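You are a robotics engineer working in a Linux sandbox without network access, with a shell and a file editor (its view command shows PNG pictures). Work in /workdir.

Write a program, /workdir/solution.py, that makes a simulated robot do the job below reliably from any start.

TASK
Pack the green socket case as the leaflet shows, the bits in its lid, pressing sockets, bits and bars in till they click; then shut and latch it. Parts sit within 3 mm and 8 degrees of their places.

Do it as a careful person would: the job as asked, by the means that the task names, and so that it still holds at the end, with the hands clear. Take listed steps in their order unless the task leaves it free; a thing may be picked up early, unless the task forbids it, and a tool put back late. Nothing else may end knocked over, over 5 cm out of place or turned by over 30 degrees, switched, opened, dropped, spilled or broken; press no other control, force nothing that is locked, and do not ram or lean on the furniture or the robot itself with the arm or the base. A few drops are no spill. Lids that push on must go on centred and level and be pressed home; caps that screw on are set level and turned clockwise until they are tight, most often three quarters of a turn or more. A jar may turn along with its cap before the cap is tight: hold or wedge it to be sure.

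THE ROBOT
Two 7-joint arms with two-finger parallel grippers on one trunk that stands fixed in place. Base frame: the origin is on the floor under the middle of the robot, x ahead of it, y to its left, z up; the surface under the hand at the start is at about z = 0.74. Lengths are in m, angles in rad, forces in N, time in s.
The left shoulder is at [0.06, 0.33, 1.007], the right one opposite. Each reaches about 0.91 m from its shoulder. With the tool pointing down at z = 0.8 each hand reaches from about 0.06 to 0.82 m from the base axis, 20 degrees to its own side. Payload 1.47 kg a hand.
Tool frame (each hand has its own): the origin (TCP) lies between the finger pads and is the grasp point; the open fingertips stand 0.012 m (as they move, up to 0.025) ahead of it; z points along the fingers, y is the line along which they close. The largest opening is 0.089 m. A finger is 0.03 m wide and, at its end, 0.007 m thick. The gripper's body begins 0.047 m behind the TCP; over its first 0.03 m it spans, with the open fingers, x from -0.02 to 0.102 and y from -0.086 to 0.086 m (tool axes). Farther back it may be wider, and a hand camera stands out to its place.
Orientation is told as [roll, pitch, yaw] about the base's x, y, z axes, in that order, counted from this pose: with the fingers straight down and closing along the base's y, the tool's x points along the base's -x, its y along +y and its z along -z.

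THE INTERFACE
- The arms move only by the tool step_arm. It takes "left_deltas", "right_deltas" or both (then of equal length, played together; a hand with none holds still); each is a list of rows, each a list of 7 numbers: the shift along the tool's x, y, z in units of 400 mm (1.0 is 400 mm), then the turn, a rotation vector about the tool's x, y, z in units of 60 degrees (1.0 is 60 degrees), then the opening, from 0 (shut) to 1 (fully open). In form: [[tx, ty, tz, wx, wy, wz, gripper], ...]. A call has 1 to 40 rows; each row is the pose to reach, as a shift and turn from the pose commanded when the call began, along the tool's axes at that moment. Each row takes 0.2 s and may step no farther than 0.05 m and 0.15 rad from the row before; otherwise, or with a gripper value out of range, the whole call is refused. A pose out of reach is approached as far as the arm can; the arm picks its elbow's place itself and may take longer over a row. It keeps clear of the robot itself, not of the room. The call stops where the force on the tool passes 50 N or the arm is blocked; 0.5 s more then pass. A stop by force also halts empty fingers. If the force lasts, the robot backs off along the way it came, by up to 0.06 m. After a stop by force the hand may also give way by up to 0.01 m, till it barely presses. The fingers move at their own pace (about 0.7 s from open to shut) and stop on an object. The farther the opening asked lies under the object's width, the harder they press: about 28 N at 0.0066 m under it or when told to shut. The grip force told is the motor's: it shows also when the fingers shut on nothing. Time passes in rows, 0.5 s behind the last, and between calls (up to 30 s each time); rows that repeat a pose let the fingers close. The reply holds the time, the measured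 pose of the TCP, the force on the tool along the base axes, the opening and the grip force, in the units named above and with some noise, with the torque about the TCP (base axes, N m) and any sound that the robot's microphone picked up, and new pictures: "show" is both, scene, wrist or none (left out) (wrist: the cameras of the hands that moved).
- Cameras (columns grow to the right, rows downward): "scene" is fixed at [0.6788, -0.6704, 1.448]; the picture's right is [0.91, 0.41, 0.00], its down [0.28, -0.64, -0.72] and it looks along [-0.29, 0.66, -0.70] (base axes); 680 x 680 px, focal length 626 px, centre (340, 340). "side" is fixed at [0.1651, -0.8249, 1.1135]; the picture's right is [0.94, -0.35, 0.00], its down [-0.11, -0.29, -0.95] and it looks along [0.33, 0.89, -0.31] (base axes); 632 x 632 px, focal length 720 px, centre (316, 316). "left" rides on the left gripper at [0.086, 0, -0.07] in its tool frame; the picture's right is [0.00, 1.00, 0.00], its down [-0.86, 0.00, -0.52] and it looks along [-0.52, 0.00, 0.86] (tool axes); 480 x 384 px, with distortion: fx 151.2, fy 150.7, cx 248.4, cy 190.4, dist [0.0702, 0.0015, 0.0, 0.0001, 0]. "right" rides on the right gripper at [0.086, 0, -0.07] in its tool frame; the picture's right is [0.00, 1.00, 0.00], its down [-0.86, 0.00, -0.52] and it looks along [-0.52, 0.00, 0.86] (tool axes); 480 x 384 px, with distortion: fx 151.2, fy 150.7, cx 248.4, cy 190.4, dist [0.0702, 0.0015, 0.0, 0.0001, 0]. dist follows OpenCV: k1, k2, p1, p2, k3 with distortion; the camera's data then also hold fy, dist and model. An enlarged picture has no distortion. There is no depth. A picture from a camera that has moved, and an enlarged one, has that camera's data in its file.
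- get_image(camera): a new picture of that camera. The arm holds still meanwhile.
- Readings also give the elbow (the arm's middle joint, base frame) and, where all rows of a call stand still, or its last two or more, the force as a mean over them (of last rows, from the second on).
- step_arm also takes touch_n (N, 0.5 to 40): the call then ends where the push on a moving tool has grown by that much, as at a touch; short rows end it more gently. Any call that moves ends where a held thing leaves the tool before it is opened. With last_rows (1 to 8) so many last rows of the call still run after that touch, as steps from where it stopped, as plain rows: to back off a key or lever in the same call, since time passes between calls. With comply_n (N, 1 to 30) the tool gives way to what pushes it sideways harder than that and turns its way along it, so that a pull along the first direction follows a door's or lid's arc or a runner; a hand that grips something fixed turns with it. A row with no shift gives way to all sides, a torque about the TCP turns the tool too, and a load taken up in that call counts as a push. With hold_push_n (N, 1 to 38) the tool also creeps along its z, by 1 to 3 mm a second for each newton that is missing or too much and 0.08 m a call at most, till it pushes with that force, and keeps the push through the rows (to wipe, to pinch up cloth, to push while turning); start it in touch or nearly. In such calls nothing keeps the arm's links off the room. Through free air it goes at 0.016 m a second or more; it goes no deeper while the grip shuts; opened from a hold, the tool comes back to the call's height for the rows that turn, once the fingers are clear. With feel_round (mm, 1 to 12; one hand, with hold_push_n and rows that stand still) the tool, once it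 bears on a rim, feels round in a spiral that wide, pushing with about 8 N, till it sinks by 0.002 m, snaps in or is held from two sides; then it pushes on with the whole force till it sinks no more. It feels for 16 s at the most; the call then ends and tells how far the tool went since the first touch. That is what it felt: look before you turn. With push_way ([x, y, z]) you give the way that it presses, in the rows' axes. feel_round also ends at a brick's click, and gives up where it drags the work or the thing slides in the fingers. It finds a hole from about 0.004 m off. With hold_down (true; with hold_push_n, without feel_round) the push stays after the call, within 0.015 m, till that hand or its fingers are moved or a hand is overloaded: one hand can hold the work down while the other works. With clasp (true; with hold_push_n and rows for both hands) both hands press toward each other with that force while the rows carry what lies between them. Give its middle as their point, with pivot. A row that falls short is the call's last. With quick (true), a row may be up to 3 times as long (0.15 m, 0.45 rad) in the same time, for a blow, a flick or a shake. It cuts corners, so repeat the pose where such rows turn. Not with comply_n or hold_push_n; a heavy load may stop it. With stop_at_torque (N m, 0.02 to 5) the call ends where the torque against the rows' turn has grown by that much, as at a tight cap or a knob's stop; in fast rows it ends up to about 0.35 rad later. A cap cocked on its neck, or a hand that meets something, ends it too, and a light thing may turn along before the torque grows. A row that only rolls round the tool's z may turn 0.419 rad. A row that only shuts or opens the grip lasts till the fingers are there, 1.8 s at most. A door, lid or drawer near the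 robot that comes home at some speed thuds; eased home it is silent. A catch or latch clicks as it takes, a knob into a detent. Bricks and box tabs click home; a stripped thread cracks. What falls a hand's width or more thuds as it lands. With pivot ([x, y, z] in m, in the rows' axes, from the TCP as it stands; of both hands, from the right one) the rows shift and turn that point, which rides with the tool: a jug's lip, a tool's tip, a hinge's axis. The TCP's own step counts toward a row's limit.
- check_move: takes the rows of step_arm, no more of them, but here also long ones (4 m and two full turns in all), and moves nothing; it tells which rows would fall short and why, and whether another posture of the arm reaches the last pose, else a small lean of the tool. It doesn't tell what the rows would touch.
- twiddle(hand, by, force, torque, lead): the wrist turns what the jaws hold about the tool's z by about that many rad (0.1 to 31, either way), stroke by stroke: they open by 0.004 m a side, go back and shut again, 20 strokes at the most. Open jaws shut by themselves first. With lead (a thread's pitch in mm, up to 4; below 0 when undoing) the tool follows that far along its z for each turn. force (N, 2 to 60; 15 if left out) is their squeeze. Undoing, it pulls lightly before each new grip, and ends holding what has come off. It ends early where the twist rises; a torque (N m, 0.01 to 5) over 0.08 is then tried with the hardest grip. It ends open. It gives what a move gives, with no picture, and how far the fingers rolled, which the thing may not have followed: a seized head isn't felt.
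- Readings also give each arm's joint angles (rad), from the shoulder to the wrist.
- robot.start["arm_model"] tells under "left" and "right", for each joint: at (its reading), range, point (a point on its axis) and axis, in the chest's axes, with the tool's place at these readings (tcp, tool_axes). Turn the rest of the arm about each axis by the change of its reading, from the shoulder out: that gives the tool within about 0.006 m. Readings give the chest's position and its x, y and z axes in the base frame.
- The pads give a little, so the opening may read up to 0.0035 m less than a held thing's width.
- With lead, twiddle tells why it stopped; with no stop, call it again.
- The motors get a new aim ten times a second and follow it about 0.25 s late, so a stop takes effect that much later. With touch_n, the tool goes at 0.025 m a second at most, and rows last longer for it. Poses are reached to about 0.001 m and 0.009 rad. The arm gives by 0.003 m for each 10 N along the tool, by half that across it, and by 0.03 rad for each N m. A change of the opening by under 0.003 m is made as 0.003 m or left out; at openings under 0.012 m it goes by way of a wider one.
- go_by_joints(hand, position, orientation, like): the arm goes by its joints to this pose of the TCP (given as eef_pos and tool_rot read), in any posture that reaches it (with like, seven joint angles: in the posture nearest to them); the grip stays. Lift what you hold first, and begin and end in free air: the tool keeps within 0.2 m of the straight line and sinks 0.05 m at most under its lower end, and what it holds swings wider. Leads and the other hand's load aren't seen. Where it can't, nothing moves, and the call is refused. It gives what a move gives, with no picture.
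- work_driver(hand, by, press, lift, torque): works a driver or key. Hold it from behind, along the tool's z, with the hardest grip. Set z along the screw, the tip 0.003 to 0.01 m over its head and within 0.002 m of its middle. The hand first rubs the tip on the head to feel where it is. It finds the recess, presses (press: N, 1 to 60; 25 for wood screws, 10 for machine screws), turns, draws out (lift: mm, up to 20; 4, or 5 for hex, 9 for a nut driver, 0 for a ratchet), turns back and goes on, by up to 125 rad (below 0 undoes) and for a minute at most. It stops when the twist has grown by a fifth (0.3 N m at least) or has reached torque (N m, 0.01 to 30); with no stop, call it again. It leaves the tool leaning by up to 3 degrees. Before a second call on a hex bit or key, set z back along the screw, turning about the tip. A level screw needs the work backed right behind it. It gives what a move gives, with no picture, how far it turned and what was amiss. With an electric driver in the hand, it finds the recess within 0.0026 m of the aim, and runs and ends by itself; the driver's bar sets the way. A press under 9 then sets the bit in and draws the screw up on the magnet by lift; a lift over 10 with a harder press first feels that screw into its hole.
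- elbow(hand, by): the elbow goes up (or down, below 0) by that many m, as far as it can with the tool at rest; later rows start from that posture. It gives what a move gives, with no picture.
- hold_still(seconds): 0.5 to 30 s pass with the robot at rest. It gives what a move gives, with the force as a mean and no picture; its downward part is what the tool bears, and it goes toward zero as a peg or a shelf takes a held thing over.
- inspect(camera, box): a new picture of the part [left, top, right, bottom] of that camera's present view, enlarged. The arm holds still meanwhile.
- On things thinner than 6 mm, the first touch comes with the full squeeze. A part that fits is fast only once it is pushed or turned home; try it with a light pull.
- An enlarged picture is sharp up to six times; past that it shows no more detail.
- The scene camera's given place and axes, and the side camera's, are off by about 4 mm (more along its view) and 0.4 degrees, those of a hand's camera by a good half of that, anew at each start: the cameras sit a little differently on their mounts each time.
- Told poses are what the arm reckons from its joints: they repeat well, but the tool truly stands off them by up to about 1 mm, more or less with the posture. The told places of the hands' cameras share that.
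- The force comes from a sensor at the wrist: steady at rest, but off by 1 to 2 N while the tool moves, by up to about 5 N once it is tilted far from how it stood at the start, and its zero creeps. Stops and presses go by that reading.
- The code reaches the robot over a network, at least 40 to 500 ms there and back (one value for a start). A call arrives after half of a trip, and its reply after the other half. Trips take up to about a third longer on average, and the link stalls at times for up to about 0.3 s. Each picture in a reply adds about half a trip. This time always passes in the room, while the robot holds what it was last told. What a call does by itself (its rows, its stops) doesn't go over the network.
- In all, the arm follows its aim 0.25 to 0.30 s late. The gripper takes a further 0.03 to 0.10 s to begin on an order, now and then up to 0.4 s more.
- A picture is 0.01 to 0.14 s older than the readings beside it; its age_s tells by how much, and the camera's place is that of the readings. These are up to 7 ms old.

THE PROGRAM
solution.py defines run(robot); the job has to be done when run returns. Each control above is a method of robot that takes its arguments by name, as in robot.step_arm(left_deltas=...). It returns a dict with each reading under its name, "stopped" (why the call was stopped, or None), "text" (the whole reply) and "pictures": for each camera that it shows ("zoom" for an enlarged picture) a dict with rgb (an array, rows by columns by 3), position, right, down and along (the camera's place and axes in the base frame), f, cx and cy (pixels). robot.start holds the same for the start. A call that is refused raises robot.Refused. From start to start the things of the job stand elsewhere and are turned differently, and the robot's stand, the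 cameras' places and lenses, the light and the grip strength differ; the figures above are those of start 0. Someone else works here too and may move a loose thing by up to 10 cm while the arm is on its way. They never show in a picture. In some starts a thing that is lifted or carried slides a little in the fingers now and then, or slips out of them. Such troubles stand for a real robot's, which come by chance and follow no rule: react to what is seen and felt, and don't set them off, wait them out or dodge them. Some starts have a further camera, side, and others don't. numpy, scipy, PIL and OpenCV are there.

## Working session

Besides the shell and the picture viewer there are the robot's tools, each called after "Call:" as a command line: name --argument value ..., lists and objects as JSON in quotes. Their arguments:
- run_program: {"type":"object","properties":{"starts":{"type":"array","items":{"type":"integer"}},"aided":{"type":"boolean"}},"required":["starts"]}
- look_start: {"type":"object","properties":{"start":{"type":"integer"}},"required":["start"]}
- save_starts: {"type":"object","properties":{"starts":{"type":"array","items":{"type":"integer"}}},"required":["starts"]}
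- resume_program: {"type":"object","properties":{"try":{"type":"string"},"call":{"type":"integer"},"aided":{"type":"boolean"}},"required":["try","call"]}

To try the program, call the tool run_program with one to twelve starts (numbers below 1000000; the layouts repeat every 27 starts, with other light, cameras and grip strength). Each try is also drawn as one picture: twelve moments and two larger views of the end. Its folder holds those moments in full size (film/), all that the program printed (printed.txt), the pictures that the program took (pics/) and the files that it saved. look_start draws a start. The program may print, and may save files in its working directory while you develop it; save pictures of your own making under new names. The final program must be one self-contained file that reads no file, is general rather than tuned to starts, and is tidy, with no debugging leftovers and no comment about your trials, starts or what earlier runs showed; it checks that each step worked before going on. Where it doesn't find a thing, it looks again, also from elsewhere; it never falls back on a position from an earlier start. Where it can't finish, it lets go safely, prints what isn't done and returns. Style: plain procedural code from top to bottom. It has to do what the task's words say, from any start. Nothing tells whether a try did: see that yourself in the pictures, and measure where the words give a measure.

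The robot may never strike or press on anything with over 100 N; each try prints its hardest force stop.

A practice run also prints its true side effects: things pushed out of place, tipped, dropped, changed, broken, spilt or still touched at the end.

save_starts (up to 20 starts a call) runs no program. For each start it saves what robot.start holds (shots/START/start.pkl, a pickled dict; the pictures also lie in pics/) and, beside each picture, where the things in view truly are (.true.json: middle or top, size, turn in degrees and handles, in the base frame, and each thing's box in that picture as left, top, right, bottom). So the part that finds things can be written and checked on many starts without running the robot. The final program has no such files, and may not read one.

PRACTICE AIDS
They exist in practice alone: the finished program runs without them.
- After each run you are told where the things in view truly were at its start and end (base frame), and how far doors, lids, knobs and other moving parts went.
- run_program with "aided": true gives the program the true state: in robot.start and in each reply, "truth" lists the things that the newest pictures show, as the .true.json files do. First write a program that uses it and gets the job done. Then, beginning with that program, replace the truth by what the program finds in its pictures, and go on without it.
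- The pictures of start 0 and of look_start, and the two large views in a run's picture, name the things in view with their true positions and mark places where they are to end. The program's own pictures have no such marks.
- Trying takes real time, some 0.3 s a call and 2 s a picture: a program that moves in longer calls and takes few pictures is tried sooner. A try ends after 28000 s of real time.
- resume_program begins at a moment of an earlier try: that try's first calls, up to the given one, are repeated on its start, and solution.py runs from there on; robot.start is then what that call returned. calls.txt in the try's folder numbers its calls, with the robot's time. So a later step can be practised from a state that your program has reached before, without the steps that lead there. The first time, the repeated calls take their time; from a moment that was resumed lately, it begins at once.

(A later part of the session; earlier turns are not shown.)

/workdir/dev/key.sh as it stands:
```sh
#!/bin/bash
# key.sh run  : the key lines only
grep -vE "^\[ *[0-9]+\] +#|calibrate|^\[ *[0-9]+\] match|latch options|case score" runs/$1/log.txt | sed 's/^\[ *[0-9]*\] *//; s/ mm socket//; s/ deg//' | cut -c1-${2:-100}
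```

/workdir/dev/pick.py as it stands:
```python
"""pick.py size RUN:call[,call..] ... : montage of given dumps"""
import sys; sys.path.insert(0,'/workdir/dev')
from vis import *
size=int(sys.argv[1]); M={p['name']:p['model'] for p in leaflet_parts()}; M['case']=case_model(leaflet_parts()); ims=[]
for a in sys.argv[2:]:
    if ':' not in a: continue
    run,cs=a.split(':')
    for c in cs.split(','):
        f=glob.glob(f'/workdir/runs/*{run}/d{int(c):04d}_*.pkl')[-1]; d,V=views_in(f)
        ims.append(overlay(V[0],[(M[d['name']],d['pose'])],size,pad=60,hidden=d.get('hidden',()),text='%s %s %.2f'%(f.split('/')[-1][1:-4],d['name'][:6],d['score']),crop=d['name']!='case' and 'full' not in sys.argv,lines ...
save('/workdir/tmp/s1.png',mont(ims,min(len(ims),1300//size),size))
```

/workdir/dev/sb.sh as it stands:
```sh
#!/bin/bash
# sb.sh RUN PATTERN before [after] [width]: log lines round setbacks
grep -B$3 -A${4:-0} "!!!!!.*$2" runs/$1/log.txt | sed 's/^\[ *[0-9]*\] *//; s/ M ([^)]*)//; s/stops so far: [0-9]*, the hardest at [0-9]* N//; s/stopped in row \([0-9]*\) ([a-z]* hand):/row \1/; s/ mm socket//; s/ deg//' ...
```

Call:
run_program --starts '[245,246,252,255,256,257,258,261,267,268]'

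```text
start 245: the program ran to its end; ended at 1357 s after 837 calls; force stops 0; side effects: none; picture: runs/033_start245/film.png
truly, at the start (base frame, m): green socket case middle [0.473, 0.113, 0.753], turned -97.0 degrees; large ratchet middle [0.621, -0.219, 0.753], turned -94.0 degrees; ten millimetre socket middle [0.568, 0.486, 0.748], turned -124.0 degrees; eleven millimetre socket middle [0.545, 0.316, 0.749], turned -62.0 degrees; twelve millimetre socket middle [0.661, 0.458, 0.749], turned 131.0 degrees; thirteen millimetre socket middle [0.346, 0.256, 0.75], turned 54.0 degrees; fourteen millimetre socket middle [0.427, 0.394, 0.75], turned 33.0 degrees; fifteen millimetre socket middle [0.376, 0.321, 0.751], turned 125.0 degrees; seventeen millimetre socket middle [0.504, 0.406, 0.752], turned 180.0 degrees; nineteen millimetre socket middle [0.489, 0.342, 0.755], turned 22.0 degrees; red bit socket middle [0.454, -0.127, 0.749], turned 167.0 degrees; orange bit socket middle [0.399, -0.073, 0.749], turned 98.0 degrees; yellow bit socket middle [0.324, -0.109, 0.749], turned 1.0 degrees; green bit socket middle [0.357, -0.263, 0.749], turned -127.0 degrees; blue bit socket middle [0.355, -0.17, 0.749], turned 103.0 degrees; purple bit socket middle [0.443, -0.276, 0.749], turned -34.0 degrees
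truly, at the end (base frame, m): green socket case middle [0.47, 0.113, 0.753], turned -97.0 degrees; large ratchet middle [0.424, 0.113, 0.759], turned -97.0 degrees; ten millimetre socket middle [0.531, 0.217, 0.76], turned 49.0 degrees; eleven millimetre socket middle [0.528, 0.187, 0.76], turned 110.0 degrees; twelve millimetre socket middle [0.524, 0.156, 0.76], turned -87.0 degrees; thirteen millimetre socket middle [0.52, 0.126, 0.76], turned -134.0 degrees; fourteen millimetre socket middle [0.517, 0.095, 0.76], turned 175.0 degrees; fifteen millimetre socket middle [0.513, 0.064, 0.76], turned -61.0 degrees; seventeen millimetre socket middle [0.509, 0.033, 0.76], turned 53.0 degrees; nineteen millimetre socket middle [0.506, 0.001, 0.76], turned 15.0 degrees; red bit socket middle [0.484, 0.217, 0.777], turned 83.0 degrees; orange bit socket middle [0.48, 0.183, 0.777], turned 83.0 degrees; yellow bit socket middle [0.476, 0.148, 0.777], turned 82.0 degrees; green bit socket middle [0.472, 0.113, 0.777], turned 83.0 degrees; blue bit socket middle [0.467, 0.078, 0.777], turned 82.0 degrees; purple bit socket middle [0.463, 0.044, 0.777], turned 82.0 degrees
The case is packed, shut and latched.

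start 246: the program ran to its end; ended at 1653 s after 1181 calls; force stops 0; side effects: none; picture: runs/033_start246/film.png
truly, at the start (base frame, m): green socket case middle [0.495, 0.105, 0.753], turned -94.0 degrees; large ratchet middle [0.681, -0.173, 0.753], turned -90.0 degrees; ten millimetre socket middle [0.685, 0.358, 0.748], turned 43.0 degrees; eleven millimetre socket middle [0.467, 0.316, 0.749], turned -82.0 degrees; twelve millimetre socket middle [0.776, 0.064, 0.749], turned 19.0 degrees; thirteen millimetre socket middle [0.373, 0.358, 0.75], turned 35.0 degrees; fourteen millimetre socket middle [0.609, 0.354, 0.75], turned 110.0 degrees; fifteen millimetre socket middle [0.793, 0.406, 0.751], turned -144.0 degrees; seventeen millimetre socket middle [0.552, 0.366, 0.752], turned 171.0 degrees; nineteen millimetre socket middle [0.772, 0.256, 0.755], turned 51.0 degrees; red bit socket middle [0.38, 0.134, 0.749], turned -172.0 degrees; orange bit socket middle [0.406, -0.182, 0.749], turned -1.0 degrees; yellow bit socket middle [0.539, -0.164, 0.749], turned -32.0 degrees; green bit socket middle [0.537, -0.286, 0.749], turned 127.0 degrees; blue bit socket middle [0.38, 0.067, 0.749], turned -11.0 degrees; purple bit socket middle [0.479, -0.137, 0.749], turned -137.0 degrees
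truly, at the end (base frame, m): green socket case middle [0.485, 0.106, 0.753], turned -94.0 degrees; large ratchet middle [0.439, 0.103, 0.759], turned -94.0 degrees; ten millimetre socket middle [0.541, 0.212, 0.76], turned 162.0 degrees; eleven millimetre socket middle [0.539, 0.182, 0.76], turned 98.0 degrees; twelve millimetre socket middle [0.537, 0.152, 0.76], turned 165.0 degrees; thirteen millimetre socket middle [0.535, 0.121, 0.76], turned -91.0 degrees; fourteen millimetre socket middle [0.533, 0.09, 0.76], turned -75.0 degrees; fifteen millimetre socket middle [0.531, 0.059, 0.76], turned 32.0 degrees; seventeen millimetre socket middle [0.529, 0.027, 0.76], turned 47.0 degrees; nineteen millimetre socket middle [0.527, -0.004, 0.76], turned 63.0 degrees; red bit socket middle [0.494, 0.21, 0.777], turned 86.0 degrees; orange bit socket middle [0.491, 0.175, 0.777], turned 87.0 degrees; yellow bit socket middle [0.489, 0.14, 0.777], turned 87.0 degrees; green bit socket middle [0.487, 0.105, 0.777], turned 86.0 degrees; blue bit socket middle [0.485, 0.071, 0.777], turned 87.0 degrees; purple bit socket middle [0.482, 0.036, 0.777], turned 87.0 degrees
Setback with the long bar: it has slipped out of the fingers
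Setback with the long bar: the long bar has slid in the fingers
Setback in freeing the left hand: it has slipped out of the fingers
Setback with the red bit: it has slipped out of the fingers
Setback with the purple bit: it has slipped out of the fingers
Setback with the white bit: the white bit does not go into its seat
The case is packed, shut and latched.

start 252: the program ran to its end; ended at 1144 s after 899 calls; force stops 1, the hardest at 50 N; side effects: none; picture: runs/033_start252/film.png
truly, at the start (base frame, m): green socket case middle [0.501, 0.025, 0.753], turned -87.0 degrees; large ratchet middle [0.673, -0.291, 0.753], turned -93.0 degrees; ten millimetre socket middle [0.368, 0.119, 0.748], turned -160.0 degrees; eleven millimetre socket middle [0.635, 0.334, 0.749], turned 117.0 degrees; twelve millimetre socket middle [0.701, 0.309, 0.749], turned -174.0 degrees; thirteen millimetre socket middle [0.58, 0.211, 0.75], turned 162.0 degrees; fourteen millimetre socket middle [0.387, -0.01, 0.75], turned 64.0 degrees; fifteen millimetre socket middle [0.499, 0.25, 0.751], turned -23.0 degrees; seventeen millimetre socket middle [0.39, 0.264, 0.752], turned -60.0 degrees; nineteen millimetre socket middle [0.379, 0.362, 0.755], turned -41.0 degrees; red bit socket middle [0.417, -0.185, 0.749], turned -135.0 degrees; orange bit socket middle [0.457, -0.289, 0.749], turned -44.0 degrees; yellow bit socket middle [0.379, -0.086, 0.749], turned -28.0 degrees; green bit socket middle [0.59, -0.26, 0.749], turned 5.0 degrees; blue bit socket middle [0.535, -0.22, 0.749], turned 82.0 degrees; purple bit socket middle [0.467, -0.21, 0.749], turned -178.0 degrees
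truly, at the end (base frame, m): green socket case middle [0.463, 0.022, 0.753], turned -87.0 degrees; large ratchet middle [0.419, 0.013, 0.759], turned -87.0 degrees; ten millimetre socket middle [0.506, 0.134, 0.76], turned 54.0 degrees; eleven millimetre socket middle [0.507, 0.104, 0.76], turned -60.0 degrees; twelve millimetre socket middle [0.509, 0.074, 0.76], turned 65.0 degrees; thirteen millimetre socket middle [0.511, 0.043, 0.76], turned 15.0 degrees; fourteen millimetre socket middle [0.512, 0.012, 0.76], turned -84.0 degrees; fifteen millimetre socket middle [0.514, -0.019, 0.76], turned 100.0 degrees; seventeen millimetre socket middle [0.516, -0.051, 0.76], turned 152.0 degrees; nineteen millimetre socket middle [0.517, -0.082, 0.76], turned -38.0 degrees; red bit socket middle [0.459, 0.127, 0.777], turned 92.0 degrees; orange bit socket middle [0.461, 0.092, 0.777], turned 93.0 degrees; yellow bit socket middle [0.463, 0.057, 0.777], turned 95.0 degrees; green bit socket middle [0.465, 0.022, 0.777], turned 93.0 degrees; blue bit socket middle [0.467, -0.013, 0.777], turned 94.0 degrees; purple bit socket middle [0.469, -0.048, 0.777], turned 94.0 degrees
The case is packed, shut and latched.

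start 255: the program ran to its end; ended at 1963 s after 1272 calls; force stops 3, the hardest at 50 N; side effects: none; picture: runs/033_start255/film.png
truly, at the start (base frame, m): green socket case middle [0.412, 0.048, 0.753], turned -92.0 degrees; large ratchet middle [0.556, -0.198, 0.753], turned -83.0 degrees; ten millimetre socket middle [0.34, 0.383, 0.748], turned -174.0 degrees; eleven millimetre socket middle [0.59, 0.304, 0.749], turned -132.0 degrees; twelve millimetre socket middle [0.367, 0.227, 0.749], turned 161.0 degrees; thirteen millimetre socket middle [0.316, 0.263, 0.75], turned -20.0 degrees; fourteen millimetre socket middle [0.596, 0.244, 0.75], turned 30.0 degrees; fifteen millimetre socket middle [0.654, 0.212, 0.751], turned -48.0 degrees; seventeen millimetre socket middle [0.493, 0.223, 0.752], turned 38.0 degrees; nineteen millimetre socket middle [0.43, 0.229, 0.755], turned 7.0 degrees; red bit socket middle [0.458, -0.151, 0.749], turned -102.0 degrees; orange bit socket middle [0.388, -0.126, 0.749], turned 80.0 degrees; yellow bit socket middle [0.292, 0.06, 0.749], turned 19.0 degrees; green bit socket middle [0.322, -0.178, 0.749], turned -157.0 degrees; blue bit socket middle [0.381, -0.301, 0.749], turned 49.0 degrees; purple bit socket middle [0.514, -0.358, 0.749], turned -58.0 degrees
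truly, at the end (base frame, m): green socket case middle [0.411, 0.048, 0.753], turned -92.0 degrees; large ratchet middle [0.365, 0.044, 0.759], turned -92.0 degrees; ten millimetre socket middle [0.462, 0.157, 0.76], turned -157.0 degrees; eleven millimetre socket middle [0.462, 0.126, 0.76], turned 48.0 degrees; twelve millimetre socket middle [0.461, 0.096, 0.76], turned -73.0 degrees; thirteen millimetre socket middle [0.46, 0.065, 0.76], turned 159.0 degrees; fourteen millimetre socket middle [0.459, 0.034, 0.76], turned 90.0 degrees; fifteen millimetre socket middle [0.458, 0.003, 0.76], turned 160.0 degrees; seventeen millimetre socket middle [0.457, -0.028, 0.76], turned -114.0 degrees; nineteen millimetre socket middle [0.456, -0.06, 0.76], turned 6.0 degrees; red bit socket middle [0.415, 0.153, 0.777], turned 88.0 degrees; orange bit socket middle [0.414, 0.118, 0.777], turned 88.0 degrees; yellow bit socket middle [0.413, 0.083, 0.777], turned 87.0 degrees; green bit socket middle [0.412, 0.048, 0.777], turned 88.0 degrees; blue bit socket middle [0.411, 0.013, 0.777], turned 88.0 degrees; purple bit socket middle [0.411, -0.022, 0.777], turned 88.0 degrees
Setback with the 10 mm socket: the right hand was stopped: the arm fell short
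Setback in freeing the right hand: the right hand was stopped: the arm fell short
Setback in freeing the right hand: the right hand was stopped: the arm fell short
Setback in freeing the right hand: the right hand was stopped: the arm fell short
Setback with the 10 mm socket: it has slipped out of the fingers
Setback with the 10 mm socket: it has slipped out of the fingers
Setback with the 12 mm socket: it has slipped out of the fingers
Setback with the 15 mm socket: the right hand was stopped: the arm fell short
The case is packed, shut and latched.

start 256: the program ran to its end; ended at 1640 s after 1064 calls; force stops 0; side effects: none; picture: runs/033_start256/film.png
truly, at the start (base frame, m): green socket case middle [0.464, -0.054, 0.753], turned -101.0 degrees; large ratchet middle [0.621, -0.325, 0.753], turned -97.0 degrees; ten millimetre socket middle [0.724, 0.171, 0.748], turned 142.0 degrees; eleven millimetre socket middle [0.589, 0.234, 0.749], turned 120.0 degrees; twelve millimetre socket middle [0.639, 0.206, 0.749], turned 158.0 degrees; thirteen millimetre socket middle [0.589, 0.285, 0.75], turned 80.0 degrees; fourteen millimetre socket middle [0.327, -0.123, 0.75], turned 36.0 degrees; fifteen millimetre socket middle [0.534, 0.143, 0.751], turned -79.0 degrees; seventeen millimetre socket middle [0.335, 0.043, 0.752], turned -80.0 degrees; nineteen millimetre socket middle [0.521, 0.274, 0.755], turned 21.0 degrees; red bit socket middle [0.746, -0.151, 0.749], turned 134.0 degrees; orange bit socket middle [0.386, -0.471, 0.749], turned 79.0 degrees; yellow bit socket middle [0.543, -0.427, 0.749], turned -58.0 degrees; green bit socket middle [0.44, -0.313, 0.749], turned 174.0 degrees; blue bit socket middle [0.38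, -0.373, 0.749], turned -41.0 degrees; purple bit socket middle [0.504, -0.336, 0.749], turned 84.0 degrees
truly, at the end (base frame, m): green socket case middle [0.462, -0.053, 0.753], turned -101.0 degrees; large ratchet middle [0.416, -0.051, 0.759], turned -100.0 degrees; ten millimetre socket middle [0.53, 0.046, 0.76], turned -94.0 degrees; eleven millimetre socket middle [0.524, 0.016, 0.76], turned -82.0 degrees; twelve millimetre socket middle [0.519, -0.014, 0.76], turned -16.0 degrees; thirteen millimetre socket middle [0.513, -0.044, 0.76], turned -99.0 degrees; fourteen millimetre socket middle [0.507, -0.074, 0.76], turned -140.0 degrees; fifteen millimetre socket middle [0.502, -0.105, 0.76], turned 107.0 degrees; seventeen millimetre socket middle [0.496, -0.136, 0.76], turned 136.0 degrees; nineteen millimetre socket middle [0.49, -0.167, 0.76], turned 25.0 degrees; red bit socket middle [0.483, 0.05, 0.777], turned 80.0 degrees; orange bit socket middle [0.476, 0.016, 0.777], turned 80.0 degrees; yellow bit socket middle [0.47, -0.019, 0.777], turned 78.0 degrees; green bit socket middle [0.463, -0.053, 0.777], turned 79.0 degrees; blue bit socket middle [0.457, -0.088, 0.777], turned 79.0 degrees; purple bit socket middle [0.451, -0.122, 0.777], turned 78.0 degrees
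Setback with the short bar: the fingers did not close on the short bar
Setback with the short bar: the fingers did not close on the short bar
The case is packed, shut and latched.

start 257: the program ran to its end; ended at 1950 s after 1284 calls; force stops 0; side effects: none; picture: runs/033_start257/film.png
truly, at the start (base frame, m): green socket case middle [0.508, 0.04, 0.753], turned -93.0 degrees; large ratchet middle [0.677, -0.262, 0.753], turned -94.0 degrees; ten millimetre socket middle [0.383, 0.049, 0.748], turned -120.0 degrees; eleven millimetre socket middle [0.572, 0.331, 0.749], turned 137.0 degrees; twelve millimetre socket middle [0.546, 0.269, 0.749], turned -133.0 degrees; thirteen millimetre socket middle [0.622, 0.243, 0.75], turned 93.0 degrees; fourteen millimetre socket middle [0.629, 0.369, 0.75], turned 89.0 degrees; fifteen millimetre socket middle [0.392, 0.214, 0.751], turned 11.0 degrees; seventeen millimetre socket middle [0.75, 0.231, 0.752], turned 129.0 degrees; nineteen millimetre socket middle [0.461, 0.266, 0.755], turned -12.0 degrees; red bit socket middle [0.547, -0.345, 0.749], turned -78.0 degrees; orange bit socket middle [0.524, -0.166, 0.749], turned -3.0 degrees; yellow bit socket middle [0.408, -0.29, 0.749], turned -104.0 degrees; green bit socket middle [0.579, -0.273, 0.749], turned 9.0 degrees; blue bit socket middle [0.398, -0.152, 0.749], turned 23.0 degrees; purple bit socket middle [0.502, -0.249, 0.749], turned -152.0 degrees
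truly, at the end (base frame, m): green socket case middle [0.506, 0.04, 0.753], turned -92.0 degrees; large ratchet middle [0.46, 0.036, 0.759], turned -92.0 degrees; ten millimetre socket middle [0.558, 0.148, 0.76], turned 59.0 degrees; eleven millimetre socket middle [0.557, 0.118, 0.76], turned -75.0 degrees; twelve millimetre socket middle [0.556, 0.087, 0.76], turned 46.0 degrees; thirteen millimetre socket middle [0.555, 0.057, 0.76], turned -88.0 degrees; fourteen millimetre socket middle [0.553, 0.026, 0.76], turned -63.0 degrees; fifteen millimetre socket middle [0.552, -0.006, 0.76], turned 95.0 degrees; seventeen millimetre socket middle [0.551, -0.037, 0.76], turned -83.0 degrees; nineteen millimetre socket middle [0.55, -0.069, 0.76], turned -14.0 degrees; red bit socket middle [0.511, 0.145, 0.777], turned 87.0 degrees; orange bit socket middle [0.51, 0.11, 0.777], turned 88.0 degrees; yellow bit socket middle [0.508, 0.075, 0.777], turned 88.0 degrees; green bit socket middle [0.507, 0.04, 0.777], turned 88.0 degrees; blue bit socket middle [0.506, 0.005, 0.777], turned -93.0 degrees; purple bit socket middle [0.504, -0.03, 0.777], turned 88.0 degrees
Setback with the 15 mm socket: it has slipped out of the fingers
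Setback with the blue bit: it has slipped out of the fingers
Setback with the purple bit: it has slipped out of the fingers
The case is packed, shut and latched.

start 258: the program ran to its end; ended at 1314 s after 948 calls; force stops 1, the hardest at 50 N; side effects: none; picture: runs/033_start258/film.png
truly, at the start (base frame, m): green socket case middle [0.465, 0.115, 0.753], turned -96.0 degrees; large ratchet middle [0.602, -0.164, 0.753], turned -94.0 degrees; ten millimetre socket middle [0.565, 0.291, 0.748], turned 87.0 degrees; eleven millimetre socket middle [0.503, 0.327, 0.749], turned -21.0 degrees; twelve millimetre socket middle [0.491, 0.383, 0.749], turned 43.0 degrees; thirteen millimetre socket middle [0.439, 0.482, 0.75], turned 144.0 degrees; fourteen millimetre socket middle [0.366, 0.292, 0.75], turned -24.0 degrees; fifteen millimetre socket middle [0.721, 0.315, 0.751], turned -132.0 degrees; seventeen millimetre socket middle [0.437, 0.376, 0.752], turned 173.0 degrees; nineteen millimetre socket middle [0.347, 0.449, 0.755], turned 93.0 degrees; red bit socket middle [0.514, -0.266, 0.749], turned -27.0 degrees; orange bit socket middle [0.363, -0.082, 0.749], turned 79.0 degrees; yellow bit socket middle [0.337, 0.015, 0.749], turned -8.0 degrees; green bit socket middle [0.44, -0.234, 0.749], turned -60.0 degrees; blue bit socket middle [0.418, -0.129, 0.749], turned 104.0 degrees; purple bit socket middle [0.352, -0.207, 0.749], turned -159.0 degrees
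truly, at the end (base frame, m): green socket case middle [0.463, 0.114, 0.753], turned -96.0 degrees; large ratchet middle [0.417, 0.114, 0.759], turned -95.0 degrees; ten millimetre socket middle [0.522, 0.219, 0.76], turned -98.0 degrees; eleven millimetre socket middle [0.519, 0.189, 0.76], turned -179.0 degrees; twelve millimetre socket middle [0.516, 0.158, 0.76], turned -114.0 degrees; thirteen millimetre socket middle [0.513, 0.128, 0.76], turned -72.0 degrees; fourteen millimetre socket middle [0.51, 0.097, 0.76], turned 89.0 degrees; fifteen millimetre socket middle [0.507, 0.066, 0.76], turned 42.0 degrees; seventeen millimetre socket middle [0.504, 0.035, 0.76], turned 49.0 degrees; nineteen millimetre socket middle [0.501, 0.003, 0.76], turned 87.0 degrees; red bit socket middle [0.475, 0.219, 0.777], turned 85.0 degrees; orange bit socket middle [0.472, 0.184, 0.777], turned 84.0 degrees; yellow bit socket middle [0.468, 0.149, 0.777], turned 85.0 degrees; green bit socket middle [0.465, 0.114, 0.777], turned 85.0 degrees; blue bit socket middle [0.461, 0.079, 0.777], turned 84.0 degrees; purple bit socket middle [0.458, 0.045, 0.777], turned 85.0 degrees
Setback with the 12 mm socket: the left hand was stopped: the arm fell short
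Setback with the 12 mm socket: the left hand was stopped: the arm fell short
Setback with the ratchet: the ratchet is not where it was
The case is packed, shut and latched.

start 261: the program ran to its end; ended at 1544 s after 1039 calls; force stops 3, the hardest at 50 N; side effects: none; picture: runs/033_start261/film.png
truly, at the start (base frame, m): green socket case middle [0.516, -0.043, 0.753], turned -87.0 degrees; large ratchet middle [0.628, -0.317, 0.753], turned -92.0 degrees; ten millimetre socket middle [0.617, 0.264, 0.748], turned -116.0 degrees; eleven millimetre socket middle [0.343, 0.275, 0.749], turned -54.0 degrees; twelve millimetre socket middle [0.439, 0.339, 0.749], turned -94.0 degrees; thirteen millimetre socket middle [0.468, 0.25, 0.75], turned -50.0 degrees; fourteen millimetre socket middle [0.465, 0.151, 0.75], turned 111.0 degrees; fifteen millimetre socket middle [0.376, 0.357, 0.751], turned -48.0 degrees; seventeen millimetre socket middle [0.418, 0.17, 0.752], turned -6.0 degrees; nineteen millimetre socket middle [0.39, 0.054, 0.755], turned 120.0 degrees; red bit socket middle [0.506, -0.464, 0.749], turned 110.0 degrees; orange bit socket middle [0.395, -0.436, 0.749], turned 25.0 degrees; yellow bit socket middle [0.318, -0.332, 0.749], turned -1.0 degrees; green bit socket middle [0.369, -0.245, 0.749], turned -172.0 degrees; blue bit socket middle [0.424, -0.232, 0.749], turned -54.0 degrees; purple bit socket middle [0.372, -0.351, 0.749], turned -1.0 degrees
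truly, at the end (base frame, m): green socket case middle [0.486, -0.046, 0.753], turned -88.0 degrees; large ratchet middle [0.442, -0.054, 0.759], turned -88.0 degrees; ten millimetre socket middle [0.53, 0.066, 0.76], turned 68.0 degrees; eleven millimetre socket middle [0.531, 0.035, 0.76], turned 159.0 degrees; twelve millimetre socket middle [0.533, 0.005, 0.76], turned 91.0 degrees; thirteen millimetre socket middle [0.534, -0.026, 0.76], turned 162.0 degrees; fourteen millimetre socket middle [0.535, -0.057, 0.76], turned -98.0 degrees; fifteen millimetre socket middle [0.537, -0.088, 0.76], turned 164.0 degrees; seventeen millimetre socket middle [0.538, -0.12, 0.76], turned 175.0 degrees; nineteen millimetre socket middle [0.539, -0.151, 0.76], turned 122.0 degrees; red bit socket middle [0.484, 0.059, 0.777], turned 91.0 degrees; orange bit socket middle [0.485, 0.024, 0.777], turned 92.0 degrees; yellow bit socket middle [0.486, -0.011, 0.777], turned 93.0 degrees; green bit socket middle [0.488, -0.046, 0.777], turned 92.0 degrees; blue bit socket middle [0.489, -0.081, 0.777], turned 93.0 degrees; purple bit socket middle [0.491, -0.116, 0.777], turned 92.0 degrees
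Setback with the 13 mm socket: the 13 mm socket is not where it was
Setback with the lid: the latch flap is out of reach
The case is packed, shut and latched.

start 267: the program ran to its end; ended at 1201 s after 899 calls; force stops 1, the hardest at 50 N; side effects: none; picture: runs/033_start267/film.png
truly, at the start (base frame, m): green socket case middle [0.389, -0.114, 0.753], turned -93.0 degrees; large ratchet middle [0.556, -0.386, 0.753], turned -88.0 degrees; ten millimetre socket middle [0.323, 0.131, 0.748], turned -30.0 degrees; eleven millimetre socket middle [0.549, 0.126, 0.749], turned -25.0 degrees; twelve millimetre socket middle [0.67, 0.01, 0.749], turned -108.0 degrees; thirteen millimetre socket middle [0.54, 0.048, 0.75], turned 18.0 degrees; fourteen millimetre socket middle [0.602, 0.095, 0.75], turned 13.0 degrees; fifteen millimetre socket middle [0.297, 0.209, 0.751], turned -61.0 degrees; seventeen millimetre socket middle [0.381, 0.202, 0.752], turned 57.0 degrees; nineteen millimetre socket middle [0.685, 0.068, 0.755], turned 139.0 degrees; red bit socket middle [0.375, -0.372, 0.749], turned 105.0 degrees; orange bit socket middle [0.423, -0.45, 0.749], turned -121.0 degrees; yellow bit socket middle [0.326, -0.32, 0.749], turned 73.0 degrees; green bit socket middle [0.374, -0.545, 0.749], turned -108.0 degrees; blue bit socket middle [0.498, -0.526, 0.749], turned 158.0 degrees; purple bit socket middle [0.335, -0.482, 0.749], turned 169.0 degrees
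truly, at the end (base frame, m): green socket case middle [0.388, -0.113, 0.753], turned -93.0 degrees; large ratchet middle [0.342, -0.116, 0.759], turned -93.0 degrees; ten millimetre socket middle [0.442, -0.005, 0.76], turned 143.0 degrees; eleven millimetre socket middle [0.44, -0.035, 0.76], turned 151.0 degrees; twelve millimetre socket middle [0.439, -0.066, 0.76], turned 69.0 degrees; thirteen millimetre socket middle [0.437, -0.097, 0.76], turned -134.0 degrees; fourteen millimetre socket middle [0.436, -0.128, 0.76], turned -79.0 degrees; fifteen millimetre socket middle [0.434, -0.159, 0.76], turned 116.0 degrees; seventeen millimetre socket middle [0.433, -0.19, 0.76], turned -125.0 degrees; nineteen millimetre socket middle [0.432, -0.222, 0.76], turned 136.0 degrees; red bit socket middle [0.395, -0.008, 0.777], turned 87.0 degrees; orange bit socket middle [0.393, -0.043, 0.777], turned 88.0 degrees; yellow bit socket middle [0.391, -0.078, 0.777], turned 86.0 degrees; green bit socket middle [0.39, -0.113, 0.777], turned 87.0 degrees; blue bit socket middle [0.388, -0.148, 0.777], turned 88.0 degrees; purple bit socket middle [0.386, -0.183, 0.777], turned 87.0 degrees
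Setback with the 10 mm socket: the right hand was stopped: the arm fell short
The case is packed, shut and latched.

start 268: the program ran to its end; ended at 2066 s after 1499 calls; force stops 1, the hardest at 50 N; side effects: none; picture: runs/033_start268/film.png
truly, at the start (base frame, m): green socket case middle [0.439, 0.1, 0.753], turned -90.0 degrees; large ratchet middle [0.609, -0.138, 0.753], turned -78.0 degrees; ten millimetre socket middle [0.369, 0.292, 0.748], turned -69.0 degrees; eleven millimetre socket middle [0.564, 0.35, 0.749], turned 49.0 degrees; twelve millimetre socket middle [0.352, 0.445, 0.749], turned -109.0 degrees; thirteen millimetre socket middle [0.458, 0.341, 0.75], turned 137.0 degrees; fourteen millimetre socket middle [0.365, 0.502, 0.75], turned 57.0 degrees; fifteen millimetre socket middle [0.503, 0.408, 0.751], turned 160.0 degrees; seventeen millimetre socket middle [0.402, 0.35, 0.752], turned -166.0 degrees; nineteen millimetre socket middle [0.734, 0.352, 0.755], turned -128.0 degrees; red bit socket middle [0.355, -0.152, 0.749], turned 86.0 degrees; orange bit socket middle [0.356, -0.342, 0.749], turned -97.0 degrees; yellow bit socket middle [0.432, -0.076, 0.749], turned 87.0 degrees; green bit socket middle [0.505, -0.101, 0.749], turned 153.0 degrees; blue bit socket middle [0.448, -0.203, 0.749], turned 142.0 degrees; purple bit socket middle [0.45, -0.265, 0.749], turned 99.0 degrees
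truly, at the end (base frame, m): green socket case middle [0.437, 0.1, 0.753], turned -90.0 degrees; large ratchet middle [0.391, 0.094, 0.759], turned -90.0 degrees; ten millimetre socket middle [0.485, 0.211, 0.76], turned -85.0 degrees; eleven millimetre socket middle [0.485, 0.18, 0.76], turned -132.0 degrees; twelve millimetre socket middle [0.485, 0.15, 0.76], turned 76.0 degrees; thirteen millimetre socket middle [0.485, 0.119, 0.76], turned -91.0 degrees; fourteen millimetre socket middle [0.485, 0.088, 0.76], turned -117.0 degrees; fifteen millimetre socket middle [0.486, 0.057, 0.76], turned -50.0 degrees; seventeen millimetre socket middle [0.486, 0.025, 0.76], turned -76.0 degrees; nineteen millimetre socket middle [0.486, -0.006, 0.76], turned -127.0 degrees; red bit socket middle [0.438, 0.205, 0.777], turned 90.0 degrees; orange bit socket middle [0.438, 0.17, 0.777], turned 90.0 degrees; yellow bit socket middle [0.438, 0.135, 0.777], turned 89.0 degrees; green bit socket middle [0.438, 0.1, 0.777], turned 91.0 degrees; blue bit socket middle [0.439, 0.065, 0.777], turned 90.0 degrees; purple bit socket middle [0.439, 0.03, 0.777], turned 90.0 degrees
Setback with the 10 mm socket: it has slipped out of the fingers
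Setback with the 12 mm socket: the 12 mm socket has not gone home
Setback with the 12 mm socket: the 12 mm socket has slid in the fingers
Setback with the 13 mm socket: it has slipped out of the fingers
Setback with the 14 mm socket: it has slipped out of the fingers
Setback with the long bar: the long bar has not gone home
Setback with the long bar: the long bar has not gone home
Setback with the long bar: the long bar has not gone home
Setback with the short bar: it has slipped out of the fingers
Setback with the white bit: it has slipped out of the fingers
The case is packed, shut and latched.
```

```bash
cd /workdir; cp -r src src_033; dev/key.sh 033_start257 130 | awk '/move blue bit/{p=1} p' | grep -v "^case" | head -90
```

```text
--- move blue bit left (0 0) cost 0.2 seat
sight blue bit (0.0 0.4 0.0) 1.9 0.73
!!!!! it has slipped out of the fingers
survey (507.9 41.6 740.0) []
--- move blue bit left (0 0) cost 0.1 seat
sight blue bit (-0.0 1.2 0.0) 1.6 0.72
held blue bit (-0.0 -0.0 0.1) 0.7 0.67
held blue bit (-1.2 0.2 -0.2) 1.3 0.67
contact blue bit (-0.0 -0.4 -0.5)
top at (-0.8)
===== blue bit clicked True
--- move purple bit right (0 0) cost 0.3 seat
sight purple bit (0.6 -0.2 0.0) 0.5 0.79
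!!!!! it has slipped out of the fingers
survey (507.5 41.8 740.0) []
--- move purple bit right (0 0) cost 0.3 seat
sight purple bit (0.4 -0.6 0.0) 1.2 0.77
held purple bit (-1.8 0.1 0.0) 0.8 0.66
held purple bit (-0.3 -0.1 0.2) 1.3 0.67
contact purple bit (-0.2 0.1 -1.1)
top at (-1.1)
===== purple bit clicked True
--- move white bit right (0 0) cost 1.8 seat
sight white bit (-0.4 0.3 0.0) 1.4 0.65
held white bit (0.6 0.2 -0.2) 1.0 0.70
held white bit (-0.2 0.1 0.1) 0.3 0.61
contact white bit (0.1 0.3 -0.4)
top at (-1.1)
===== white bit clicked True
seated 10 (-0.1 -0.5 0.2) 0.1 0.72
seated 11 (0.2 -0.3 0.7) 0.8 0.61
seated 12 (-0.2 -0.0 0.1) 0.5 0.69
seated 13 (-1.3 -0.7 0.6) 0.6 0.72
seated 14 (-0.1 -0.1 -0.1) 0.5 0.70
seated 15 (-0.1 0.2 -0.0) 0.3 0.75
seated 17 (-0.3 0.2 0.3) 0.2 0.73
seated 19 (-0.2 0.3 0.1) 0.1 0.75
seated long bar (0.3 0.3 0.4) 0.4 0.62
seated short bar (-0.1 0.1 0.7) 0.9 0.57
seated ratchet (-0.3 0.1 -0.9) 0.5 0.75
seated red bit (-0.8 -0.2 -0.1) 1.7 0.56
seated orange bit (-0.6 0.1 0.4) 0.3 0.51
seated yellow bit (-0.7 -0.3 0.8) 1.6 0.59
seated green bit (-0.1 -0.1 0.1) 0.7 0.63
seated blue bit (-0.1 0.1 -0.3) 1.6 0.61
seated purple bit (-0.4 -0.5 0.4) 1.7 0.61
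seated white bit (-0.7 -0.2 -0.1) 0.4 0.53
seated ratchet (0.1 -0.4 0.4) 0.4 0.77
--- lid left (90, 0, 12)
shut case (506.9 41.1 740.0) -1.7 score 0.77
--- latch right
back at (90.7 -0.5 30.6)
===== latch clicked True
```

```bash
cd /workdir && ls runs/033_start257/*seated* | tail -5; n=$(ls runs/033_start257/*seated* | tail -4 | head -1 | sed -E 's/.*d0*([0-9]+)_.*/\1/'); timeout 100 python3 dev/pick.py 600 033_start257:$n full; ls runs/033_start257/film; grep -h "turned" runs/033_start257/printed.txt | head -2 | cut -c1-200
```

```text
runs/033_start257/d1224_seated.pkl
runs/033_start257/d1226_seated.pkl
runs/033_start257/d1228_seated.pkl
runs/033_start257/d1230_seated.pkl
runs/033_start257/d1232_seated.pkl
00_0s.png
01_81s.png
02_130s.png
03_213s.png
04_331s.png
05_455s.png
06_692s.png
07_907s.png
08_1119s.png
09_1379s.png
10_1609s.png
11_1950s.png
```

View /workdir/tmp/s1.png

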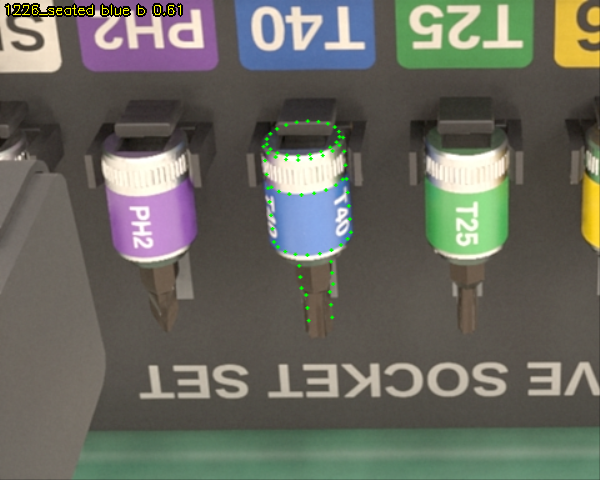

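```bash
cd /workdir && Q=1 dev/sb.sh 033_start255 "fell short" 5 9 175 | head -24; echo; Q=1 dev/sb.sh 033_start258 "fell short" 3 0 175; echo; Q=1 dev/sb.sh 033_start267 "fell short" 3 0 175; grep -c "fell short" runs/03[02]*/log.txt | grep -v ":0"
```

```text
#67 t116 r n11 (379.0 317.9 769.6) (4 -0 -35) err (0.0 -0.2 -0.2) F (0.3 -0.1 0.2) w 28.9/29.0 g0 q (1.35 1.00 -0.17 1.23 -0.62 0.78 -1.52) {'touch_n': 5} 
#68 t118 r n1 (378.9 317.9 769.9) (4 -0 -35) err (-0.1 -0.2 0.1) F (0.1 0.1 0.4) w 16.9/0.0 g28 q (1.35 1.00 -0.17 1.23 -0.62 0.78 -1.52)  
#69 t119 r n5 (379.5 317.4 834.6) (4 -0 -35) err (0.5 -0.7 -0.4) F (-0.1 0.1 -0.2) w 16.9/0.0 g28 q (1.34 0.89 -0.15 1.25 -0.60 0.87 -1.58)  
#70 t129 r n40 (416.2 -103.4 858.2) (-56 -0 55) err (-0.3 0.5 -0.1) F (0.4 -0.1 0.1) w 16.9/0.0 g28 q (2.24 -0.68 -1.99 2.19 0.32 1.04 -2.12)  
#71 t132 r n14 (405.8 248.3 838.2) (-56 0 55) err (1.7 -54.1 3.2) F (0.3 0.0 0.0) w 16.9/0.0 g28 q (3.06 -1.66 -1.63 1.52 -0.85 0.86 -1.07)  right hand out of reach, approache
!!!!! the right hand was stopped: the arm fell short
#72 t133 l n1 (300.1 500.2 1029.8) (132 0 -0) err (0.1 0.2 -0.2) F (0.4 -0.1 0.3) w 28.9/28.9 g0 q (-0.64 -0.64 0.01 2.42 0.01 1.36 -1.46)  
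#73 t134 r n1 (405.7 248.0 838.0) (-55 0 55) err (-0.1 -0.3 -0.2) F (0.3 -0.2 -0.4) w 16.9/0.0 g28 q (3.06 -1.66 -1.64 1.52 -0.85 0.86 -1.07)  
#74 t135 r n2 (405.7 248.0 838.0) (-55 0 55) err (1.6 -38.4 3.0) F (0.5 0.0 -0.2) w 16.9/0.0 g28 q (3.06 -1.66 -1.64 1.52 -0.85 0.86 -1.07)  right hand out of reach, approache
#75 t136 r n1 (405.7 248.0 838.0) (-55 0 55) err (0.0 0.0 0.0) F (0.4 0.0 -0.3) w 16.9/0.0 g29 q (3.06 -1.66 -1.64 1.52 -0.85 0.86 -1.07)  
#76 t137 r n3 (405.7 248.0 838.0) (-55 0 55) err (-62.4 -38.4 3.0) F (0.4 -0.1 -0.4) w 16.9/0.0 g28 q (3.06 -1.66 -1.64 1.52 -0.85 0.86 -1.07)  right hand out of reach, approa
#77 t138 r n1 (405.7 248.0 838.0) (-55 0 55) err (0.0 0.0 0.0) F (0.3 0.0 -0.4) w 16.9/0.0 g28 q (3.06 -1.66 -1.64 1.52 -0.85 0.86 -1.07)  
#78 t140 r n4 (398.1 263.5 837.1) (-62 -0 55) err (36.4 -67.2 2.1) F (0.7 -0.1 -0.2) w 16.9/0.0 g28 q (3.06 -1.75 -1.58 1.57 -1.09 0.81 -0.85)  right hand out of reach, approa
#79 t141 r n1 (397.9 263.7 837.4) (-62 -0 55) err (-0.2 0.2 0.3) F (0.3 -0.3 -0.4) w 16.9/0.0 g28 q (3.06 -1.75 -1.58 1.57 -1.09 0.81 -0.85)  
#80 t144 r n30 (399.4 262.0 800.8) (-62 -0 55) err (1.3 -1.5 53.7) F (0.4 0.1 -0.2) w 16.9/0.0 g28 q (3.06 -1.80 -1.62 1.55 -1.09 0.78 -0.90) {'touch_n': 3} right hand out of 
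--
#727 t1169 r n1 (355.1 243.8 770.5) (-48 -0 55) err (0.1 0.1 0.2) F (0.7 0.0 0.9) w 21.6/0.0 g28 q (0.59 0.91 0.34 1.54 0.94 0.91 -2.19)  
#728 t1171 r n5 (355.0 243.8 835.5) (-48 -0 55) err (0.0 0.1 0.5) F (0.8 0.1 -0.4) w 21.6/0.0 g28 q (0.57 0.78 0.35 1.58 0.92 0.96 -2.09)  
#729 t1176 r n16 (326.5 262.7 835.8) (-18 0 -35) err (0.8 0.6 0.8) F (0.8 0.1 -0.3) w 21.6/0.0 g28 q (0.92 0.93 0.69 1.29 -1.16 1.43 -0.99)  
held 15 (-0.5 -0.2 0.1) 0.3 0.65
#731 t1178 r n3 (325.9 262.3 835.3) (-18 0 -35) err (0.8 -0.2 31.9) F (0.7 0.2 -0.2) w 21.6/0.0 g28 q (0.92 0.93 0.69 1.29 -1.16 1.42 -0.99)  right hand out of reach, approach
!!!!! the right hand was stopped: the arm fell short
#732 t1179 l n1 (299.9 500.3 1030.3) (132 -0 0) err (-0.1 0.3 0.3) F (0.0 -0.2 0.4) w 34.1/34.1 g0 q (-0.64 -0.64 0.01 2.42 0.01 1.36 -1.47)  
#733 t1180 r n1 (325.9 262.3 835.4) (-18 0 -35) err (0.0 0.0 0.1) F (0.4 0.3 -0.5) w 21.6/0.0 g28 q (0.92 0.93 0.69 1.29 -1.16 1.42 -0.99)  

#153 t209 l n9 (502.7 386.4 836.5) (-138 0 -34) err (1.8 -5.9 1.5) F (-0.4 0.0 0.3) w 30.8/30.5 g0 q (-0.51 1.22 0.70 0.89 2.85 -1.66 -2.41)  left hand out of reach, approache
sight 12 (-0.5 -0.3 0.0) 2.2 0.62
#155 t211 l n3 (502.1 386.0 801.8) (-136 -0 -34) err (2.0 -6.4 1.2) F (-0.6 0.0 0.0) w 30.8/30.5 g0 q (-0.52 1.26 0.69 0.91 2.84 -1.59 -2.40)  
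!!!!! the left hand was stopped: the arm fell short
--
--- move 12 left (0 55) cost 4.3 (584.0 304.0 755.0)
#158 t215 l n1 (501.8 386.0 859.7) (-136 0 -34) err (-0.3 0.0 -5.3) F (-0.4 0.0 0.0) w 30.8/30.5 g0 q (-0.45 1.12 0.49 0.92 3.05 -1.65 -2.47)  left hand out of reach, approach
#159 t219 l n28 (502.9 391.5 845.4) (136 0 10) err (-1.4 -4.8 10.4) F (-0.3 0.1 -0.1) w 30.8/30.5 g0 q (-1.07 1.60 1.83 1.91 1.62 -1.65 -3.06)  left hand out of reach, approac
!!!!! the left hand was stopped: the arm fell short

#51 t86 r n16 (312.0 138.6 835.5) (-33 0 -35) err (0.2 0.1 0.5) F (0.1 0.1 -0.8) w 16.9/0.0 g28 q (1.45 0.51 -0.17 1.82 -0.57 1.09 -0.94)  
held 10 (0.1 -0.1 -0.0) 1.1 0.66
#53 t88 r n3 (311.9 138.4 825.9) (-33 -0 -35) err (0.1 -0.3 22.1) F (0.1 0.1 -0.5) w 16.9/0.0 g28 q (1.44 0.53 -0.17 1.81 -0.57 1.08 -0.94)  right hand out of reach, approache
!!!!! the right hand was stopped: the arm fell short
runs/030_start216/log.txt:1
runs/030_start225/log.txt:1
```

```bash
cd /workdir && grep -h -o "hand out of reach.*" runs/0[23]*/log.txt | sed -E 's/[0-9.]+/N/g' | cut -c1-220 | sort | uniq -c | sort -rn | head -8; sed -E 's/^\[ *[0-9]+\] +//' runs/033_start258/log.txt | awk '/^#[0-9]+ /{n=substr($1,2)+0} n>=147&&n<=168' | sed -E 's/ M \([^)]*\)//; s/ err \([^)]*\) F \([^)]*\)//' | cut -c1-150
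```

```text
     20 hand out of reach, approached as far as the arm can: row N (row N: the arm is stretched; short by N m and N rad)
     11 hand out of reach, approached as far as the arm can: row N (row N: joint N at its end (N is at the shoulder); short by N m and N rad)
      3 hand out of reach, approached as far as the arm can: row N (row N: the arm would meet the other arm; short by N m and N rad)
      2 hand out of reach, approached as far as the arm can: row N (row N: joint N, N at its end (N is at the shoulder); short by N m and N rad) | stops so far: N, the hardest at N N
      1 hand out of reach, approached as far as the arm can: row N (row N: the arm would meet the other arm; short by N m and N rad) | stops so far: N, the hardest at N N
      1 hand out of reach, approached as far as the arm can: row N (row N: the arm is stretched; short by N m and N rad) | stops so far: N, the hardest at N N
      1 hand out of reach, approached as far as the arm can: row N (row N: joint N, N at its end (N is at the shoulder); short by N m and N rad)
      1 hand out of reach, approached as far as the arm can: row N (row N: joint N at its end (N is at the shoulder); short by N m and N rad) | stops so far: N, the hardest at N N
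#147 t200 l n1 (520.9 188.5 803.4) (-96 1 -1) w 0.0/0.0 g22 q (-0.03 0.78 0.54 1.51 2.70 -0.96 -1.04)  
#148 t201 l n1 (520.0 189.1 802.7) (-96 1 -1) w 0.0/0.0 g22 q (-0.04 0.77 0.54 1.52 2.70 -0.95 -1.04)  
#149 t202 l n1 (519.8 188.8 799.5) (-96 1 -1) w 0.0/0.0 g22 q (-0.04 0.78 0.54 1.52 2.69 -0.94 -1.04)  heard: snap | stops so far: 1, the hardest at 5
#150 t203 l n1 (520.0 188.6 799.4) (-96 1 -1) w 0.0/0.0 g22 q (-0.04 0.78 0.54 1.52 2.69 -0.94 -1.04)  stops so far: 1, the hardest at 50 N
#151 t204 l n3 (520.1 188.2 834.9) (-96 1 -1) w 0.0/0.0 g22 q (-0.06 0.73 0.58 1.50 2.71 -1.02 -1.06)  stops so far: 1, the hardest at 50 N
===== 11 mm socket clicked True
--- move 12 mm socket left (-0 -35) cost 3.4 (520.0 320.0 755.0)
#152 t206 l n1 (521.0 189.1 865.0) (-96 1 -1) w 0.0/0.0 g22 q (-0.08 0.70 0.60 1.47 2.73 -1.08 -1.07)  stops so far: 1, the hardest at 50 N
#153 t209 l n9 (502.7 386.4 836.5) (-138 0 -34) w 30.8/30.5 g0 q (-0.51 1.22 0.70 0.89 2.85 -1.66 -2.41)  left hand out of reach, approached as far as
sight 12 mm socket (-0.5 -0.3 0.0) 2.2 deg 0.62
#155 t211 l n3 (502.1 386.0 801.8) (-136 -0 -34) w 30.8/30.5 g0 q (-0.52 1.26 0.69 0.91 2.84 -1.59 -2.40)  stops so far: 1, the hardest at 50 N
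!!!!! the left hand was stopped: the arm fell short
#156 t212 l n3 (502.0 385.9 835.1) (-136 -0 -34) w 30.8/30.5 g0 q (-0.53 1.21 0.72 0.92 2.85 -1.63 -2.37)  stops so far: 1, the hardest at 50 N
#157 t213 r n1 (299.9 -499.9 1030.0) (-132 0 -0) w 60.1/60.0 g0 q (-0.64 -0.64 0.02 2.43 0.01 1.36 -1.47)  stops so far: 1, the hardest at 50 N
--- move 12 mm socket left (0 55) cost 4.3 (584.0 304.0 755.0)
#158 t215 l n1 (501.8 386.0 859.7) (-136 0 -34) w 30.8/30.5 g0 q (-0.45 1.12 0.49 0.92 3.05 -1.65 -2.47)  left hand out of reach, approached as far as
#159 t219 l n28 (502.9 391.5 845.4) (136 0 10) w 30.8/30.5 g0 q (-1.07 1.60 1.83 1.91 1.62 -1.65 -3.06)  left hand out of reach, approached as far as 
!!!!! the left hand was stopped: the arm fell short
#160 t220 l n1 (502.8 391.2 845.1) (136 0 10) w 30.8/30.5 g0 q (-1.06 1.60 1.83 1.91 1.62 -1.65 -3.06)  stops so far: 1, the hardest at 50 N
#161 t221 r n1 (299.9 -499.6 1029.9) (-132 0 -0) w 60.1/60.0 g0 q (-0.64 -0.64 0.02 2.43 0.01 1.36 -1.47)  stops so far: 1, the hardest at 50 N
--- move 12 mm socket left (-0 -35) cost 4.9 (520.0 320.0 755.0)
#162 t223 l n1 (502.6 391.2 864.7) (136 0 10) w 30.8/30.5 g0 q (-1.06 1.55 1.84 1.89 1.67 -1.66 -3.06)  stops so far: 1, the hardest at 50 N
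#163 t226 l n14 (499.8 391.9 834.4) (-137 0 -35) w 30.8/30.5 g0 q (-0.44 1.18 0.44 0.88 3.07 -1.65 -2.53)  stops so far: 1, the hardest at 50 N
sight 12 mm socket (0.6 0.1 0.0) 0.1 deg 0.64
#165 t228 l n3 (500.1 392.6 800.5) (-137 -0 -35) w 30.8/30.5 g0 q (-0.47 1.26 0.54 0.85 2.96 -1.62 -2.50)  stops so far: 1, the hardest at 50 N
#166 t231 l n11 (500.0 392.8 770.3) (-137 0 -35) w 30.8/30.5 g0 q (-0.52 1.37 0.73 0.83 2.77 -1.60 -2.42) {'touch_n': 5} stops so far: 1, the hardest 
#167 t233 l n1 (499.9 392.8 770.4) (-137 0 -35) w 18.0/0.0 g28 q (-0.52 1.37 0.73 0.83 2.77 -1.60 -2.42)  stops so far: 1, the hardest at 50 N
#168 t235 l n5 (499.9 392.5 834.4) (-137 0 -35) w 18.0/0.0 g28 q (-0.44 1.18 0.44 0.87 3.07 -1.65 -2.53)  stops so far: 1, the hardest at 50 N
```

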